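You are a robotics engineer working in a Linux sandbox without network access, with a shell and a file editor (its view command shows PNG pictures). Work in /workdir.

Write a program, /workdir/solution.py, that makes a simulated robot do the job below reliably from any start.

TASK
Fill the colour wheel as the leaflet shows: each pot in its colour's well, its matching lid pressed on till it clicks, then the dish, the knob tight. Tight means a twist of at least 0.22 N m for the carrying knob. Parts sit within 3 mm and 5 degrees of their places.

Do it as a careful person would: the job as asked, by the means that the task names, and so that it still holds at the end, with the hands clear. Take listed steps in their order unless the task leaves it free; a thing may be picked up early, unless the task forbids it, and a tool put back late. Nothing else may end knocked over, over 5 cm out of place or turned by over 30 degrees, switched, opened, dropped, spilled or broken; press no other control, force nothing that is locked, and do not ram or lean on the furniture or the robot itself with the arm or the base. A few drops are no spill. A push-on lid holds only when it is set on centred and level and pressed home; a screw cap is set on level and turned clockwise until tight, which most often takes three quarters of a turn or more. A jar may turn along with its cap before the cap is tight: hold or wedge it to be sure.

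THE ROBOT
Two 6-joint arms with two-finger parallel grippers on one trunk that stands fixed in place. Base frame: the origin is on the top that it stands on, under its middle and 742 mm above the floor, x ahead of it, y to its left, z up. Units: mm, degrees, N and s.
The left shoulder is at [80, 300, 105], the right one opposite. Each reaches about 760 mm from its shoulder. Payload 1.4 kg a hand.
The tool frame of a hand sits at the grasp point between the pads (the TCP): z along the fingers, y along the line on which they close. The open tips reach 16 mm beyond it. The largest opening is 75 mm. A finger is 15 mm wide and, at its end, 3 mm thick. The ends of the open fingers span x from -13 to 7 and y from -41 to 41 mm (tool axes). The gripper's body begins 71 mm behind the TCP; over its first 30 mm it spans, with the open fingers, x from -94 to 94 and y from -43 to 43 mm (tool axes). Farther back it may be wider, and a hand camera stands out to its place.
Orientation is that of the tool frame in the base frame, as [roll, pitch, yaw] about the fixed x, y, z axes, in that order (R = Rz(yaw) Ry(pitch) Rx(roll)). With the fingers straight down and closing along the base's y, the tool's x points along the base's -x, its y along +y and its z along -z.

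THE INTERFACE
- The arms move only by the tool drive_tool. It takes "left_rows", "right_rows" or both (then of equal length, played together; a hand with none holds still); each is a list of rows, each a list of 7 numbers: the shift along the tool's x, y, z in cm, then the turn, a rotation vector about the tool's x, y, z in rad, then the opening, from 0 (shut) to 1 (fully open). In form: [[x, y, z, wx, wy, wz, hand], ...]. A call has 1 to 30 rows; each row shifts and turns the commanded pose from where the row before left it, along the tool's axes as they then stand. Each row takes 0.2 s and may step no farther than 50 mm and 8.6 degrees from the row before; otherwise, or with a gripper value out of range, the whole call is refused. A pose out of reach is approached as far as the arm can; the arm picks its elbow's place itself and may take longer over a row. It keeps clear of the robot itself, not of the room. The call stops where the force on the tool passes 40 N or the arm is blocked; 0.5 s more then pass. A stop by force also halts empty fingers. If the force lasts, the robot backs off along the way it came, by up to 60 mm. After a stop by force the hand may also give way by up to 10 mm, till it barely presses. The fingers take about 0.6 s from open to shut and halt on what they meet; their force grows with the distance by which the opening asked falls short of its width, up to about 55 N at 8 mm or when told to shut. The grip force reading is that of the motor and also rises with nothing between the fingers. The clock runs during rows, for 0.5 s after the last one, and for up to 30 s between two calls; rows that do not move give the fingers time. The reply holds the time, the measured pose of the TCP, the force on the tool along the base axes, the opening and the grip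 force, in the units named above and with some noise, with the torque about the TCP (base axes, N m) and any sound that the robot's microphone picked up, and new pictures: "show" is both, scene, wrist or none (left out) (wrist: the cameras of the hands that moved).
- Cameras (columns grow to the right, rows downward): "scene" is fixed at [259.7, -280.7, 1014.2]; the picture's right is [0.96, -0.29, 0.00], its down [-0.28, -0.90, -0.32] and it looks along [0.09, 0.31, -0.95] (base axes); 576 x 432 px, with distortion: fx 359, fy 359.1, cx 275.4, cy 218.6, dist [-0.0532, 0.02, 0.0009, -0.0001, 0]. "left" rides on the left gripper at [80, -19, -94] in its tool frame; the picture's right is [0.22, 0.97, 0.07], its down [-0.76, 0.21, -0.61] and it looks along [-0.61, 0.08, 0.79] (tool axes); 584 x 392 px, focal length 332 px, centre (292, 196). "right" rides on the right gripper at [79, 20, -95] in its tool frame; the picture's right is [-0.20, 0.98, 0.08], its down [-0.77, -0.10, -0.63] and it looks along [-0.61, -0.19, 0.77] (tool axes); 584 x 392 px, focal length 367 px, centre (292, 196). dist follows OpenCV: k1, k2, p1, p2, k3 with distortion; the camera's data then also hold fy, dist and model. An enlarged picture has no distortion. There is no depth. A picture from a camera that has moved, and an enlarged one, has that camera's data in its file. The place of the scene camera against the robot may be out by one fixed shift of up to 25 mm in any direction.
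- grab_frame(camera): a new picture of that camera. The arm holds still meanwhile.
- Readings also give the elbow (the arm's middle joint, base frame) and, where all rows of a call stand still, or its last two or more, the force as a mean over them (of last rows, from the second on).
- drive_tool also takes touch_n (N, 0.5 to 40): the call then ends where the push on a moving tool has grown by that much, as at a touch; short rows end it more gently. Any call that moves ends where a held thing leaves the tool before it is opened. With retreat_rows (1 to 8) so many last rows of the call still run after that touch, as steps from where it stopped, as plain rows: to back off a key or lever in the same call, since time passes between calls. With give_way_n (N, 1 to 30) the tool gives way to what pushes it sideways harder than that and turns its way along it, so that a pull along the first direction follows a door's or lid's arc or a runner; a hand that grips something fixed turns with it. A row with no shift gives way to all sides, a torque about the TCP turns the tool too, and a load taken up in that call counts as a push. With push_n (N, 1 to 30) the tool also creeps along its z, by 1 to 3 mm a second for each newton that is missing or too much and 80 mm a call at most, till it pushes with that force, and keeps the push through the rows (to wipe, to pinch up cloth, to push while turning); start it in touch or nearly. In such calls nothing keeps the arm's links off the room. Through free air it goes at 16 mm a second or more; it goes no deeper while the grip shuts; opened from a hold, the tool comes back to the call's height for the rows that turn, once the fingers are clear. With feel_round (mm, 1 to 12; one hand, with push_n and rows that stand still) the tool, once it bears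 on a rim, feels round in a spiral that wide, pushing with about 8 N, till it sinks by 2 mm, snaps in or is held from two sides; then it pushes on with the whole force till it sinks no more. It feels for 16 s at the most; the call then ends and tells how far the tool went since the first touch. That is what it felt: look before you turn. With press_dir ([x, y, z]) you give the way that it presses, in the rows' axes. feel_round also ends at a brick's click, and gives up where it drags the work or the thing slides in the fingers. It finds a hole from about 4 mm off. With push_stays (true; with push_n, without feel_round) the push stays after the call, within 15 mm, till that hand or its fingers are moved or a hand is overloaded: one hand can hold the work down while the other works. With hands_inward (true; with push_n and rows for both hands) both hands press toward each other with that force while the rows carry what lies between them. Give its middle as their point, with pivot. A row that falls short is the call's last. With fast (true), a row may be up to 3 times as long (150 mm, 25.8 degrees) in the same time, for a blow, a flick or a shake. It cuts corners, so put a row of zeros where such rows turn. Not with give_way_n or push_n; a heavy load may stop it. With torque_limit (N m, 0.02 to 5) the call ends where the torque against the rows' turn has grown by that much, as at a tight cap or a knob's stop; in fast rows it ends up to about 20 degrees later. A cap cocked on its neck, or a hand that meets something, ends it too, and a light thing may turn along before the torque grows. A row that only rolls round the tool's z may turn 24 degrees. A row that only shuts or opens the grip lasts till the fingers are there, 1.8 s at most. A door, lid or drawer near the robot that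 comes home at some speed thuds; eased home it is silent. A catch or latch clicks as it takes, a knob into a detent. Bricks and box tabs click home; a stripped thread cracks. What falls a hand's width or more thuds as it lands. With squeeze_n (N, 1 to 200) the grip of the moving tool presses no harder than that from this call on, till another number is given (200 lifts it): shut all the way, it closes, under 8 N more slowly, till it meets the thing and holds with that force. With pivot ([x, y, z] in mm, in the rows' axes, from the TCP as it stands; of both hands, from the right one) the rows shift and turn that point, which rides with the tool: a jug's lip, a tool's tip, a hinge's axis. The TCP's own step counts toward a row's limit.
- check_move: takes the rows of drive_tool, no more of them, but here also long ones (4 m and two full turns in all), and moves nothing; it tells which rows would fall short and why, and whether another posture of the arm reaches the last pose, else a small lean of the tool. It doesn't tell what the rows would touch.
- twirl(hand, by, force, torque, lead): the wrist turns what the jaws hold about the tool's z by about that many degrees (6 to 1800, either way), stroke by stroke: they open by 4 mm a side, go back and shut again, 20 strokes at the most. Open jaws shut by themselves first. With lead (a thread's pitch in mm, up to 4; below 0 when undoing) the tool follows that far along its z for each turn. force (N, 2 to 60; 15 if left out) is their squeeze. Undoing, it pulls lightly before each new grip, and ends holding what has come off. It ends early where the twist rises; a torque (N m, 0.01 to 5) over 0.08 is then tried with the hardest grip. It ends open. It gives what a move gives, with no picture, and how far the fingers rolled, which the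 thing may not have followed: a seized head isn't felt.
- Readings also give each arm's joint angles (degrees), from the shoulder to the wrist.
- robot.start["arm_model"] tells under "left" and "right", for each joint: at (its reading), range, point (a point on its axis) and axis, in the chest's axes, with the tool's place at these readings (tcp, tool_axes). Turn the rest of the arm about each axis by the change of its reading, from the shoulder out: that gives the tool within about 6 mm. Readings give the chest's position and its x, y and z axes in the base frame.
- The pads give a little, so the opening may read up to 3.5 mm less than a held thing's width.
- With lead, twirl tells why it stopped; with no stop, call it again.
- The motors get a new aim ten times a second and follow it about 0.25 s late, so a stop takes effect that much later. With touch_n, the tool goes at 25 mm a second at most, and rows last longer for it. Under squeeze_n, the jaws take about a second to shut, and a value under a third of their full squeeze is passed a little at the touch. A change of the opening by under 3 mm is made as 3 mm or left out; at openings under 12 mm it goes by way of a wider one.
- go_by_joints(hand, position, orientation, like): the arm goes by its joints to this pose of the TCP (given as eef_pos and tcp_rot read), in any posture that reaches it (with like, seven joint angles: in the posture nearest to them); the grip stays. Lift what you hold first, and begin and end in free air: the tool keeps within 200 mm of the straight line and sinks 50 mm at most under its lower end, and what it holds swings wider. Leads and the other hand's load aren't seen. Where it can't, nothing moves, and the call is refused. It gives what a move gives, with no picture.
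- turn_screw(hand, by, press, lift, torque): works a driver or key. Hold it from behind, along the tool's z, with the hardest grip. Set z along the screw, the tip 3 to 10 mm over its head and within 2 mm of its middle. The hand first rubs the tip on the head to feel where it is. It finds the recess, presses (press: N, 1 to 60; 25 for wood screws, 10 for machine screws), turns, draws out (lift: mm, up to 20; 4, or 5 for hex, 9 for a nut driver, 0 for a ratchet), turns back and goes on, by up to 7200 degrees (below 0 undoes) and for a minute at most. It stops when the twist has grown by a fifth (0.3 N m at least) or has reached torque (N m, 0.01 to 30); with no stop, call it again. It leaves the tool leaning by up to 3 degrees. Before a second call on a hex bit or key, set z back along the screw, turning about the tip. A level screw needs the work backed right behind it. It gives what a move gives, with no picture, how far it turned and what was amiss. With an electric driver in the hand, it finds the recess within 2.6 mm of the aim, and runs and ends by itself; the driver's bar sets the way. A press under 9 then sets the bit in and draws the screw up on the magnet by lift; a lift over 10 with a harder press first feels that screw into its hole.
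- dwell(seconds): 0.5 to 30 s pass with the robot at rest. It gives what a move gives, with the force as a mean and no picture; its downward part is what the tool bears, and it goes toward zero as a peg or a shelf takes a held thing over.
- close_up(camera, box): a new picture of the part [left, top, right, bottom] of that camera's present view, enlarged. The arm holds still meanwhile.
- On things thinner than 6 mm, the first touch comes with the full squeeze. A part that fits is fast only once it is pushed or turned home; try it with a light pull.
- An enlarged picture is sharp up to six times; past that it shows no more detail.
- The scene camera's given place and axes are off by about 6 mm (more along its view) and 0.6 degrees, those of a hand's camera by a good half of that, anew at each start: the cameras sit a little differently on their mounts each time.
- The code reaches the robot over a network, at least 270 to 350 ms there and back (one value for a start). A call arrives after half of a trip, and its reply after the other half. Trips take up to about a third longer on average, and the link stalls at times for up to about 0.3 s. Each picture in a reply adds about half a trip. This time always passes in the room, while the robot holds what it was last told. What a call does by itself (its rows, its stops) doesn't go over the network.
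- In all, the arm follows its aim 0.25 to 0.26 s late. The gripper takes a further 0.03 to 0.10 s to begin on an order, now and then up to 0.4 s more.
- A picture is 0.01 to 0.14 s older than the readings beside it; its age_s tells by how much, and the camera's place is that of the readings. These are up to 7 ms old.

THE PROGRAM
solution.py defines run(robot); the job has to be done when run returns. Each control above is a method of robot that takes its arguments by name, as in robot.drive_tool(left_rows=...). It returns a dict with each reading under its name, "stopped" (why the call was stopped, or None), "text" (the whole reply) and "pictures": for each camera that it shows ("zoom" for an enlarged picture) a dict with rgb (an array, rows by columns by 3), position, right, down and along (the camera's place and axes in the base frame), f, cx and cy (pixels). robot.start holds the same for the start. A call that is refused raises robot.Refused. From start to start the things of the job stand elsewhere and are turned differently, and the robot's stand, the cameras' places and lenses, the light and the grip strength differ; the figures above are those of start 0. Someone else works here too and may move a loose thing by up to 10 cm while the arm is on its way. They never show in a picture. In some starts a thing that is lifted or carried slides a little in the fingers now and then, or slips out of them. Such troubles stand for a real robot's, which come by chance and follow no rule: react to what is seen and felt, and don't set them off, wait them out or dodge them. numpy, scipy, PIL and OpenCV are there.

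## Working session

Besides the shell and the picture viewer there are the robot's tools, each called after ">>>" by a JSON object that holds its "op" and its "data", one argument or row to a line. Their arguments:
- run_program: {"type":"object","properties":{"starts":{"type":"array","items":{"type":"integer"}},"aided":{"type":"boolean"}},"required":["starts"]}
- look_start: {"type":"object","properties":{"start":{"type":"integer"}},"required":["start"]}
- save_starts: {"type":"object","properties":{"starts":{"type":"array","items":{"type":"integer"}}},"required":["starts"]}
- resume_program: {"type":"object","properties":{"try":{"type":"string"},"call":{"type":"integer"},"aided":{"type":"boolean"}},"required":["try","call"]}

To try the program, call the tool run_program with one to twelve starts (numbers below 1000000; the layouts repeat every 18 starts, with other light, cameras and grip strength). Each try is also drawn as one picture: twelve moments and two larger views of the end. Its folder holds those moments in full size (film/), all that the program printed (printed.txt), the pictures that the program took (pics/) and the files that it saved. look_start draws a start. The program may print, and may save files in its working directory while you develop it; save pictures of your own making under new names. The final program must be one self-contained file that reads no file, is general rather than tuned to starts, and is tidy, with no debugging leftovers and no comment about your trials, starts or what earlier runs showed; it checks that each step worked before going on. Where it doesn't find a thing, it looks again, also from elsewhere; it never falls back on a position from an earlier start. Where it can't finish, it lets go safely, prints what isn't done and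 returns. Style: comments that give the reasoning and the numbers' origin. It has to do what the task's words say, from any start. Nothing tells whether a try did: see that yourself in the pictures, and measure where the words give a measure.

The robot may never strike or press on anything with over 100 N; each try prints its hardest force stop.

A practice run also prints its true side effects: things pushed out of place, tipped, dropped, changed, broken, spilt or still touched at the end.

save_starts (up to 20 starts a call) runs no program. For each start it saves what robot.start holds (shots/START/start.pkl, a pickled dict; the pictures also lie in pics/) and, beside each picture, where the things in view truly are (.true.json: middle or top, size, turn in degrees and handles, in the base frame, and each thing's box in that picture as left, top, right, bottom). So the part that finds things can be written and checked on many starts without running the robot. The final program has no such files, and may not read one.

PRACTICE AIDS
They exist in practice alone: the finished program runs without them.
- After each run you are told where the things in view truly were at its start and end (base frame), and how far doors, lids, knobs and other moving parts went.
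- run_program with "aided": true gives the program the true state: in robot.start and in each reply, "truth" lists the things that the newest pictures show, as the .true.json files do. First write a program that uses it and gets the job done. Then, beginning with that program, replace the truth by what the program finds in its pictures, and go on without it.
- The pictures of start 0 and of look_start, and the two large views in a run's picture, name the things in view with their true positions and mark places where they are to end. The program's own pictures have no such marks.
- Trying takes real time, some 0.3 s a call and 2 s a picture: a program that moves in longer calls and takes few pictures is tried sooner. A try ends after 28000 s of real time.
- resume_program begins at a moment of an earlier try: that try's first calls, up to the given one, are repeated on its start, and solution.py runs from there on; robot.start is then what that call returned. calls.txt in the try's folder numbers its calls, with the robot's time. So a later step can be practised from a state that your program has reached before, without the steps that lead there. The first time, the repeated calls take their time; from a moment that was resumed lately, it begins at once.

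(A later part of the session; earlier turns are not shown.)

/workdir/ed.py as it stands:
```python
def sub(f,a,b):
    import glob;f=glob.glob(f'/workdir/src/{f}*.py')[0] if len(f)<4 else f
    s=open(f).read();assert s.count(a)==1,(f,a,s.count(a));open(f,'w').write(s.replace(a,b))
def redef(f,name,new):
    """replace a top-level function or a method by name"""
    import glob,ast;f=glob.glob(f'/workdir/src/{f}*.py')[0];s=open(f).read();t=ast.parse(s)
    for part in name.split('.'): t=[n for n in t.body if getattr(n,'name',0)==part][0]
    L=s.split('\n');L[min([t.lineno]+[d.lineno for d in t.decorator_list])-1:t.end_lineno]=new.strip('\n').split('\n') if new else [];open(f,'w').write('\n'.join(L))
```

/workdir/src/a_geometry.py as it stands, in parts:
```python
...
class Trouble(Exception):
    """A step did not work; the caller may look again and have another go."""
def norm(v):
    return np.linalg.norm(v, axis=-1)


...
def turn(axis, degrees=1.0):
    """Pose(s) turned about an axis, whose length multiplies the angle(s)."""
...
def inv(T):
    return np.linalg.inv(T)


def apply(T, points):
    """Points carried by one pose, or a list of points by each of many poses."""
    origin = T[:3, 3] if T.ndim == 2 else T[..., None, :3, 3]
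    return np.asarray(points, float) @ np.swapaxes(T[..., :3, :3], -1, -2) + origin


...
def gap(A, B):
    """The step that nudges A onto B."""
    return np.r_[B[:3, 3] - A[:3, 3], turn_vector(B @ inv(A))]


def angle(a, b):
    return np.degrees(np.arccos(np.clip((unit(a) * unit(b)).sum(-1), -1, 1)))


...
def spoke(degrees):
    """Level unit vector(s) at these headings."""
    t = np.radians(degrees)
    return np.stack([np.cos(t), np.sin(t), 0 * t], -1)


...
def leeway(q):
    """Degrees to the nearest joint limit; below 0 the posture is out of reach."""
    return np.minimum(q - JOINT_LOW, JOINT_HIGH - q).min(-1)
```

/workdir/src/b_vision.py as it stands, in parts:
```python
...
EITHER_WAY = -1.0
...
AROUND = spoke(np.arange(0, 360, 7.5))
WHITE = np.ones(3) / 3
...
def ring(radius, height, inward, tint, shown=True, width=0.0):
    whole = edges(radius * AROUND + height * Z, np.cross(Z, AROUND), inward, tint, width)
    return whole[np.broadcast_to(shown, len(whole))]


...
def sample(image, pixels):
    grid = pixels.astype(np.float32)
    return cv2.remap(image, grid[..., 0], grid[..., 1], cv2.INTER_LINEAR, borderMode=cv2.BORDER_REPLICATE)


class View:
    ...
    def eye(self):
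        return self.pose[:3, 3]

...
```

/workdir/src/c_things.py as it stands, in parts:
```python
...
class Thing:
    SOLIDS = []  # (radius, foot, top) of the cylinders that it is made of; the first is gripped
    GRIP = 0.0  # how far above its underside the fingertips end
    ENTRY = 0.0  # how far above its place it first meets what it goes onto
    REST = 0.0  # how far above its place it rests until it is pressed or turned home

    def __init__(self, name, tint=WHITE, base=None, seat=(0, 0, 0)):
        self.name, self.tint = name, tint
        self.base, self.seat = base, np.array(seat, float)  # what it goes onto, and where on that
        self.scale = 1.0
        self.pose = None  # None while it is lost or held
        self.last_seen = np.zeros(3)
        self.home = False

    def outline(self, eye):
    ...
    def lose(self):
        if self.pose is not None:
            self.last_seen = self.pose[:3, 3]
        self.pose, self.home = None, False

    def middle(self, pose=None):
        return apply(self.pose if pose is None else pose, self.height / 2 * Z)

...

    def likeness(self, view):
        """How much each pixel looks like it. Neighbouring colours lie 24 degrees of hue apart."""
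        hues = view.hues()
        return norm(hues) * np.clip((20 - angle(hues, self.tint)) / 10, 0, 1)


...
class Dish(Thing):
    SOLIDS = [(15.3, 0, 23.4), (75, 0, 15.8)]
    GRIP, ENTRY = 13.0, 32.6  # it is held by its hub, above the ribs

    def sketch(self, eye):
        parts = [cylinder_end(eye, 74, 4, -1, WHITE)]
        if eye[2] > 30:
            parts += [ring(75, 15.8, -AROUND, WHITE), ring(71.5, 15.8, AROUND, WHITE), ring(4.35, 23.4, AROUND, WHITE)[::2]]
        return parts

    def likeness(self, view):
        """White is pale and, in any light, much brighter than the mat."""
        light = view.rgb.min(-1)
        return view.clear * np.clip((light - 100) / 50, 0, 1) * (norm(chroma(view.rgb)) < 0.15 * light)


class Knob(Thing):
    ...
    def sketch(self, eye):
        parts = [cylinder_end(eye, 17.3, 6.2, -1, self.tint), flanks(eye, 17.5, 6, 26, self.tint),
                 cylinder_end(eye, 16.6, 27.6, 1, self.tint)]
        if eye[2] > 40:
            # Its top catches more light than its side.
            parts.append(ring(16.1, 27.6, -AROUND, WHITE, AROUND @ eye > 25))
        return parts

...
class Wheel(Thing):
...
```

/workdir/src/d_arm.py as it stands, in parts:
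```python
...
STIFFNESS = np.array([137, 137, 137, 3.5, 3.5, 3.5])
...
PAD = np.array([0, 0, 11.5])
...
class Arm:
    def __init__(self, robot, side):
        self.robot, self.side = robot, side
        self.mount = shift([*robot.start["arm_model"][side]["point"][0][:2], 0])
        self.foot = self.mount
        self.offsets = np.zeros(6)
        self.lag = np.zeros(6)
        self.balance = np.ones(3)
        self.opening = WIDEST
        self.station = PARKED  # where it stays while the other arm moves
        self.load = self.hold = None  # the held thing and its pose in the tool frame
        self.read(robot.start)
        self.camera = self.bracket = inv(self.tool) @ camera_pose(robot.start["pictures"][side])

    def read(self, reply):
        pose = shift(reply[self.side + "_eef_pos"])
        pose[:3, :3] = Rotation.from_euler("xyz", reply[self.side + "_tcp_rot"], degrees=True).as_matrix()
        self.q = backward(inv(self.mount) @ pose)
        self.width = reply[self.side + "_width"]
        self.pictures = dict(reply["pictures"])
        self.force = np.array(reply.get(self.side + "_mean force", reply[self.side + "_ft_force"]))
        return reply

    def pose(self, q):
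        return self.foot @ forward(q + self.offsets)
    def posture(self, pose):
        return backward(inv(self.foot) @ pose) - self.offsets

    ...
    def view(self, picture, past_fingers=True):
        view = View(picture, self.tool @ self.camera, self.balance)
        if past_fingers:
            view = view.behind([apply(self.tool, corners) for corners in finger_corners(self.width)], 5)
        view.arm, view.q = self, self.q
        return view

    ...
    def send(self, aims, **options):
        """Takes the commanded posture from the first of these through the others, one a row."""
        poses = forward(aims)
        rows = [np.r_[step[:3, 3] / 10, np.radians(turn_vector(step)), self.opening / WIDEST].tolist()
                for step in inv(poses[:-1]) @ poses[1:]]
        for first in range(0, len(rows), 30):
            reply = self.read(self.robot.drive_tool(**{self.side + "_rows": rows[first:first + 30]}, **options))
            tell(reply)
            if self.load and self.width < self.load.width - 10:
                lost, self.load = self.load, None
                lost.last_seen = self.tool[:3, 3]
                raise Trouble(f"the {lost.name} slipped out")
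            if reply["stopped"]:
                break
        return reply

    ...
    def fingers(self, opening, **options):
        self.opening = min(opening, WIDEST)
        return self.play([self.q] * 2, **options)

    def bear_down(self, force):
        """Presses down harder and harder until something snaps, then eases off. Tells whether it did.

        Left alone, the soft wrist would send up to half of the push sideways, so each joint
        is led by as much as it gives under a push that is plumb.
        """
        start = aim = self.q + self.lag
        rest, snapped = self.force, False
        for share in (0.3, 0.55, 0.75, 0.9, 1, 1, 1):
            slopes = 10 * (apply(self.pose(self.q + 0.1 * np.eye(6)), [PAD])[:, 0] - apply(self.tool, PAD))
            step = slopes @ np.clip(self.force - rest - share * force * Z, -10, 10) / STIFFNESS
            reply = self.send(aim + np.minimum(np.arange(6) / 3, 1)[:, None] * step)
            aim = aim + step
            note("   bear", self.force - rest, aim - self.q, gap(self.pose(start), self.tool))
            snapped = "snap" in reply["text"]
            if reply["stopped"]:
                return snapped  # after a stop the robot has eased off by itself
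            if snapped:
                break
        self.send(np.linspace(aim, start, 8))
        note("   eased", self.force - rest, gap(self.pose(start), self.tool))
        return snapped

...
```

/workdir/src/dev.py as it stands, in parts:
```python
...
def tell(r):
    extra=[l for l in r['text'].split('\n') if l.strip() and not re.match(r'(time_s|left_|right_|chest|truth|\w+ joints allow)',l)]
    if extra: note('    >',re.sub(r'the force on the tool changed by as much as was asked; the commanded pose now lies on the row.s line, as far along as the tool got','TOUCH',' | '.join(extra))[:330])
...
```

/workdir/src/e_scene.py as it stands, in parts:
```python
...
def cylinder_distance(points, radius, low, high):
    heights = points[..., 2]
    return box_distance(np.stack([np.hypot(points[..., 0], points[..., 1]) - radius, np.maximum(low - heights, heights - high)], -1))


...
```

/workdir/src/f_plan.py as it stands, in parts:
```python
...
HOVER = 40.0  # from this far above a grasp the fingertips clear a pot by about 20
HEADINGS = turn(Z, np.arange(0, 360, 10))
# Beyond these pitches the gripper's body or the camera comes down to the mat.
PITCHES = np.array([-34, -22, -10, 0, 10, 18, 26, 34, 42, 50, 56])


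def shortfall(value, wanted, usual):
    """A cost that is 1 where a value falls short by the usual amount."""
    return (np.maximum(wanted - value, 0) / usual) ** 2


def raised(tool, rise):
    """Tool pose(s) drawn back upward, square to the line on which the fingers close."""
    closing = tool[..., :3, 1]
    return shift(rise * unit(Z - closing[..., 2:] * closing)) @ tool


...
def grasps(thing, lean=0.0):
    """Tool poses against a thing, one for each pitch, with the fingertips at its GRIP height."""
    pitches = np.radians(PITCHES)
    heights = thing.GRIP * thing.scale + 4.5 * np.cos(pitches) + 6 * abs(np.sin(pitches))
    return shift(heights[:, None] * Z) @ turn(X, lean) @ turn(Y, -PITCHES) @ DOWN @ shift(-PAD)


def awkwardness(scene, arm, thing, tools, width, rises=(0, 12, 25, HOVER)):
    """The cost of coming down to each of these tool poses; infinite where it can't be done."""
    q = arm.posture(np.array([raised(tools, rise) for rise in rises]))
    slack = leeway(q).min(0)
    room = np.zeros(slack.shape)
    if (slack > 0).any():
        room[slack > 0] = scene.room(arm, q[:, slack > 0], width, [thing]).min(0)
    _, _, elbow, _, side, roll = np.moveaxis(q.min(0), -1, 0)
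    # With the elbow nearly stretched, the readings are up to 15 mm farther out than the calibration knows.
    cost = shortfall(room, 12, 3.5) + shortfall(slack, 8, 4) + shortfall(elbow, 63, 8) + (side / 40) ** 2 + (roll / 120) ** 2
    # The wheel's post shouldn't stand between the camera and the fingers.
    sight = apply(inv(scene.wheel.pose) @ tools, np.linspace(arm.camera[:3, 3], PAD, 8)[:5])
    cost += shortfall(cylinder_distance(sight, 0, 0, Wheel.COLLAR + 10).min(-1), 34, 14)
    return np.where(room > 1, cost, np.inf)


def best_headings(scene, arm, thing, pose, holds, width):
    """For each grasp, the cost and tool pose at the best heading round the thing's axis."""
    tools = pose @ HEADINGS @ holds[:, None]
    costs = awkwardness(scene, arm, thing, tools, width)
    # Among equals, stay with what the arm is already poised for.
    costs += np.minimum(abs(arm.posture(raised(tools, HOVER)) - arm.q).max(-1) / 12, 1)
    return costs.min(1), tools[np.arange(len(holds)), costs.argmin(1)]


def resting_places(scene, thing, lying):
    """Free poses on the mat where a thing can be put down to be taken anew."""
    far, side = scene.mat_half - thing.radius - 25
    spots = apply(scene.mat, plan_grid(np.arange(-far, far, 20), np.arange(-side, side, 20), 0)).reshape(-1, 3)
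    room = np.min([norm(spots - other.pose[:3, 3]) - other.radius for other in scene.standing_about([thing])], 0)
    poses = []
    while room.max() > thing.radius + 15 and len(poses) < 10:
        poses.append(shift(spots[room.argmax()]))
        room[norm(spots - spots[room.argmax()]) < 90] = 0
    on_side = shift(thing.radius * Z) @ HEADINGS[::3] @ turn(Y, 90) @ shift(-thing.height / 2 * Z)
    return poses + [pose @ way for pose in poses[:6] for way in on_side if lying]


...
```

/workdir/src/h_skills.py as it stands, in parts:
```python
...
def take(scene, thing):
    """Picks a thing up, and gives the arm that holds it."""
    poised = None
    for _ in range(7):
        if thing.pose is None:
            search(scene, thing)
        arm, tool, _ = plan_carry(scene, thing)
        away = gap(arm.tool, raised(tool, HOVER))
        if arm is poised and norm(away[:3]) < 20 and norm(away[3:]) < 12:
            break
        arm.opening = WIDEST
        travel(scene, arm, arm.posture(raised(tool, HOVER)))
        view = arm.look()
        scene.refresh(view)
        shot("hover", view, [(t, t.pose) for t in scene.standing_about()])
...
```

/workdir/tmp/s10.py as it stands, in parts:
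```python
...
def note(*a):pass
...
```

View /workdir/tmp/a.png

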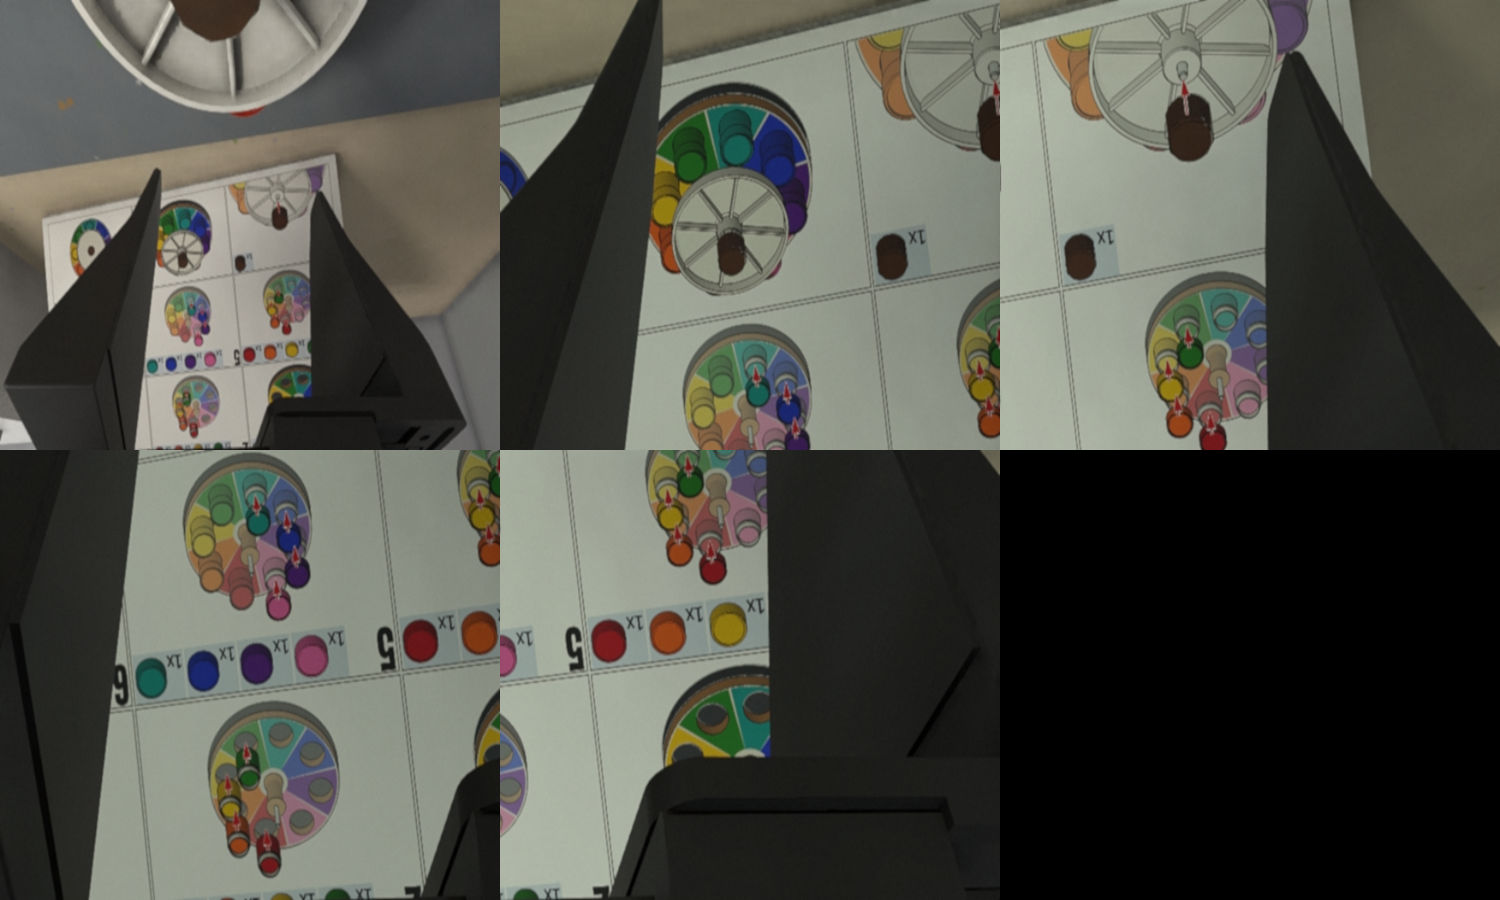

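```bash
cd /workdir && cp -r src src_ctx5 && cat > tmp/e1.py <<'E'
from ed import *
# ---- things
sub('c_','''    REST = 0.0  # how far above its place it rests until it is pressed or turned home
''','''    REST = 0.0  # how far above its place it rests until it is pressed or turned home
    PERIOD = 0  # the turn after which it looks the same; 0 if it is round
''')
sub('c_','''    def middle(self, pose=None):''','''    def is_on(self, pose):
        """Whether in this pose it is on its place, if not yet pressed or turned home."""
        offset = (pose - self.place)[:3, 3]
        return norm(offset[:2]) < 5 and offset[2] < self.REST + 3 and angle(pose[:3, 2], Z) < 7

    def squared(self, view, pose):
        """This pose, turned about its axis to match the view."""
        return pose

    def middle(self, pose=None):''')
sub('c_','''    GRIP, ENTRY = 13.0, 32.6  # it is held by its hub, above the ribs
''','''    GRIP, ENTRY, PERIOD = 13.0, 32.6, 45  # it is held by its hub, above its eight ribs
''')
sub('c_','''    def likeness(self, view):
        """White is pale''','''    def squared(self, view, pose):
        """The leaflet shows the ribs pointing at the wells. Their tops are thin bright lines."""
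        headings = np.arange(0, 360, 0.5)
        pixels = view.pixels(apply(pose, self.scale * (np.arange(30, 60, 3)[:, None, None] * spoke(headings) + 12.5 * Z)))
        ridges = -gaussian_filter1d(sample(view.rgb, pixels) @ WHITE, 2.5, order=2, mode="wrap")
        ridges *= minimum_filter1d(sample(view.clear, pixels), 15, mode="wrap")
        return pose @ turn(Z, headings[ridges.sum(0).reshape(8, -1).sum(0).argmax()])

    def likeness(self, view):
        """White is pale''')
sub('c_','''            # Its top catches more light than its side.
            parts.append(ring(16.1, 27.6, -AROUND, WHITE, AROUND @ eye > 25))''','''            # Its top is lighter or darker than its side, as the light falls.
            parts.append(ring(16.1, 27.6, -AROUND, WHITE, AROUND @ eye > 25, EITHER_WAY))''')
# ---- arm
sub('d_','''        return reply

    def pose(self, q):''','''        self.twist = reply[self.side + "_torque"][2]
        return reply

    def pose(self, q):''')
sub('d_','''        self.read(robot.start)
''','''        self.clicks = 0  # how many it has heard
        self.read(robot.start)
''')
sub('d_','''            tell(reply)
''','''            tell(reply)
            self.clicks += "snap" in reply["text"]
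''')
redef('d_','Arm.bear_down','''
    def bear_down(self, force):
        """Presses down harder and harder until something clicks, then eases off.

        Left alone, the soft wrist would send up to half of the push sideways, so each joint
        is led by as much as it gives under a push that is plumb.
        """
        start = aim = self.q + self.lag
        rest, clicks = self.force, self.clicks
        for share in (0.3, 0.55, 0.75, 0.9, 1, 1, 1):
            slopes = 10 * (apply(self.pose(self.q + 0.1 * np.eye(6)), [PAD])[:, 0] - apply(self.tool, PAD))
            step = slopes @ np.clip(self.force - rest - share * force * Z, -10, 10) / STIFFNESS
            if self.send(aim + np.minimum(np.arange(6) / 3, 1)[:, None] * step)["stopped"]:
                return  # after a stop the robot has eased off by itself
            aim = aim + step
            note("   bear", self.force - rest, aim - self.q, gap(self.pose(start), self.tool))
            if self.clicks > clicks:
                break
        self.send(np.linspace(aim, start, 8))
        note("   eased", self.force - rest, gap(self.pose(start), self.tool))
''')
# ---- planner
sub('f_','''HEADINGS = turn(Z, np.arange(0, 360, 10))
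# Beyond these pitches the gripper's body or the camera comes down to the mat.
PITCHES = np.array([-34, -22, -10, 0, 10, 18, 26, 34, 42, 50, 56])
''','''# How the fingers may slant against a thing's axis. Beyond -34 and 56 from the upright, the
# gripper's body or the camera comes down to the mat; the rest are for things that lie.
PITCHES = np.array([-90, -78, -64, -48, -34, -22, -10, 0, 10, 18, 26, 34, 42, 50, 56, 68, 80, 90, 102, 116, 132])
''')
sub('f_','''    heights = thing.GRIP * thing.scale + 4.5 * np.cos(pitches) + 6 * abs(np.sin(pitches))''','''    heights = thing.GRIP * thing.scale + 4.5 * abs(np.cos(pitches)) + 6 * abs(np.sin(pitches))''')
redef('f_','awkwardness','''
def awkwardness(scene, arm, thing, tools, width):
    """The cost of coming down to each of these tool poses; infinite where it can't be done."""
    q = arm.posture(np.array([raised(tools, rise) for rise in (0, 12, 25, HOVER)]))
    slack = leeway(q).min(0)
    likely = (slack > 0) & (angle(tools[..., :3, 2], -Z) < 66)
    room = np.zeros(slack.shape)
    if likely.any():
        room[likely] = scene.room(arm, q[:, likely], width, [thing]).min(0)
    _, _, elbow, _, side, roll = np.moveaxis(q.min(0), -1, 0)
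    # With the elbow nearly stretched, the readings are up to 15 mm farther out than the calibration knows.
    cost = shortfall(room, 12, 3.5) + shortfall(slack, 8, 4) + shortfall(elbow, 63, 8) + (side / 40) ** 2 + (roll / 120) ** 2
    # Pressed from a steep angle, a thing twists in the fingers.
    cost += ((angle(tools[..., :3, 0], Z) - 102) / 28) ** 2 + ((angle(tools[..., :3, 1], Z) - 90) / 28) ** 2
    # The wheel's post shouldn't stand between the camera and the fingers.
    sight = apply(inv(scene.wheel.pose) @ tools, np.linspace(arm.camera[:3, 3], PAD, 8)[:5])
    cost += shortfall(cylinder_distance(sight, 0, 0, Wheel.COLLAR + 10).min(-1), 34, 14)
    return np.where(room > 1, cost, np.inf)
''')
sub('f_','''def best_headings(scene, arm, thing, pose, holds, width):
    """For each grasp, the cost and tool pose at the best heading round the thing's axis."""
    tools = pose @ HEADINGS @ holds[:, None]''','''def best_headings(scene, arm, thing, pose, holds, width, period=0):
    """For each grasp, the cost and tool pose at the best heading round the thing's axis."""
    tools = pose @ turn(Z, np.arange(0, 360, period or 10)) @ holds[:, None]''')
sub('f_','HEADINGS[::3]','turn(Z, np.arange(0, 360, 30))')
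redef('f_','plan_carry','''
def plan_carry(scene, thing, holder=None, anew=False):
    """The next leg of a thing's way to its place: (arm, tool pose, pose of the thing there).

    The tool pose is that for taking it or, given the arm that holds it, for putting it down. Where no
    one grasp suits both ends, or with anew, the way leads over the mat, where either arm takes it anew.
    """
    wide, narrow = thing.width + 16, thing.width + 10

    def options(pose, width, lean=0):
        rated = [best_headings(scene, arm, thing, pose, grasps(thing, lean), width) for arm in scene.arms]
        return tuple(np.concatenate(part) for part in zip(*rated))

    if not holder:
        # A thing that is taken askew rights itself between the pads, or else when it is put down.
        leans = np.array([0, -12, 12, -24, 24])
        costs, tools = map(np.array, zip(*(options(thing.pose, wide + abs(lean) / 4, lean) for lean in leans)))
        costs += (leans[:, None] / 6) ** 2
        taking, tools = costs.min(0), tools[costs.argmin(0), np.arange(costs.shape[1])]
    lying = angle((holder.held if holder else thing.pose)[:3, 2], Z) > 45
    for stops in ([thing.place], [thing.place] + resting_places(scene, thing, lying)):
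        there = np.array([options(stop, narrow)[0] for stop in stops])
        legs = (there[:, None] + there).min(-1) + 4
        onward = np.r_[0, np.minimum(legs[1:, 0], 100)]
        onward = np.minimum(onward, (legs + onward).min(1))
        onward[0] = np.inf if anew else 0
        if holder:
            hold = inv(holder.hold)[None]
            costs, tools = zip(*(best_headings(scene, holder, thing, stop, hold, narrow, thing.PERIOD) for stop in stops))
            totals = np.array(costs) + onward[:, None]
        else:
            totals = taking + there + onward[:, None]
        if totals.min() < 16:
            break
    note("  plan", thing.name, "held" if holder else "", "cost", totals.min(), "direct", totals[0].min(), "stops", len(stops))
    if np.isinf(totals.min()):
        if not holder:
            thing.lose()  # it may have been misread
        raise Trouble(f"the {thing.name} is out of the hands' reach")
    stop, choice = np.unravel_index(totals.argmin(), totals.shape)
    if holder:
        return holder, tools[stop][0], stops[stop]
    return scene.arms[choice // len(PITCHES)], tools[choice], stops[stop]
''')
E
./py tmp/e1.py; cat tmp/s10.py; ls -d runs/*/ | while read d; do grep -l calibrated $d/notes.txt 2>/dev/null; done | tr '\n' ' '
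```

```text
from lib import *
sys.path.append('tmp');from s5 import truth
def note(*a):pass
import lib;lib.note=note
for s in map(int,sys.argv[1:]):
    S,V,F=pickle.load(open(f'tmp/c{s}.pkl','rb'));S.mat=np.eye(4);S.measure_room(V);t0=time.time();S.identify(S.parts,V);d=truth(s)
    A=np.array([t.middle() for t in S.parts if t.pose is not None and t.name in d]);B=np.array([d[t.name]['centre'] for t in S.parts if t.pose is not None and t.name in d])
    x=least_squares(lambda x:(apply(nudge(np.eye(4),np.r_[x[:3],0,0,x[3]]),A)-B).ravel(),np.r_[np.median(B-A,0),0],loss='soft_l1').x;W=nudge(np.eye(4),np.r_[x[:3],0,0,x[3]])
    o=[]
    for t in S.parts:
        if t.pose is None: o.append(f'{t.name} NONE {apply(inv(W),d[t.name]["centre"]).round() if t.name in d else ""}')
        elif t.name in d:
            e=apply(W,t.middle())-d[t.name]['centre'];ti=angle(t.pose[:3,2],Z)
            if norm(e)>7 or abs(ti-d[t.name].get('tilt',0))>6 or t.merit<.55: o.append(f'{t.name} {e.round()} tilt {ti:.0f}/{d[t.name].get("tilt",0)} m{t.merit:.2f}')
    print(s,round(time.time()-t0),'s',o)
runs/015_start0//notes.txt runs/015_start16//notes.txt runs/016_start0//notes.txt runs/016_start16//notes.txt runs/018_start10//notes.txt runs/018_start2//notes.txt runs/021_start10//notes.txt runs/021_start24//notes.txt runs/022_start10//notes.txt runs/022_start24//notes.txt 
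```

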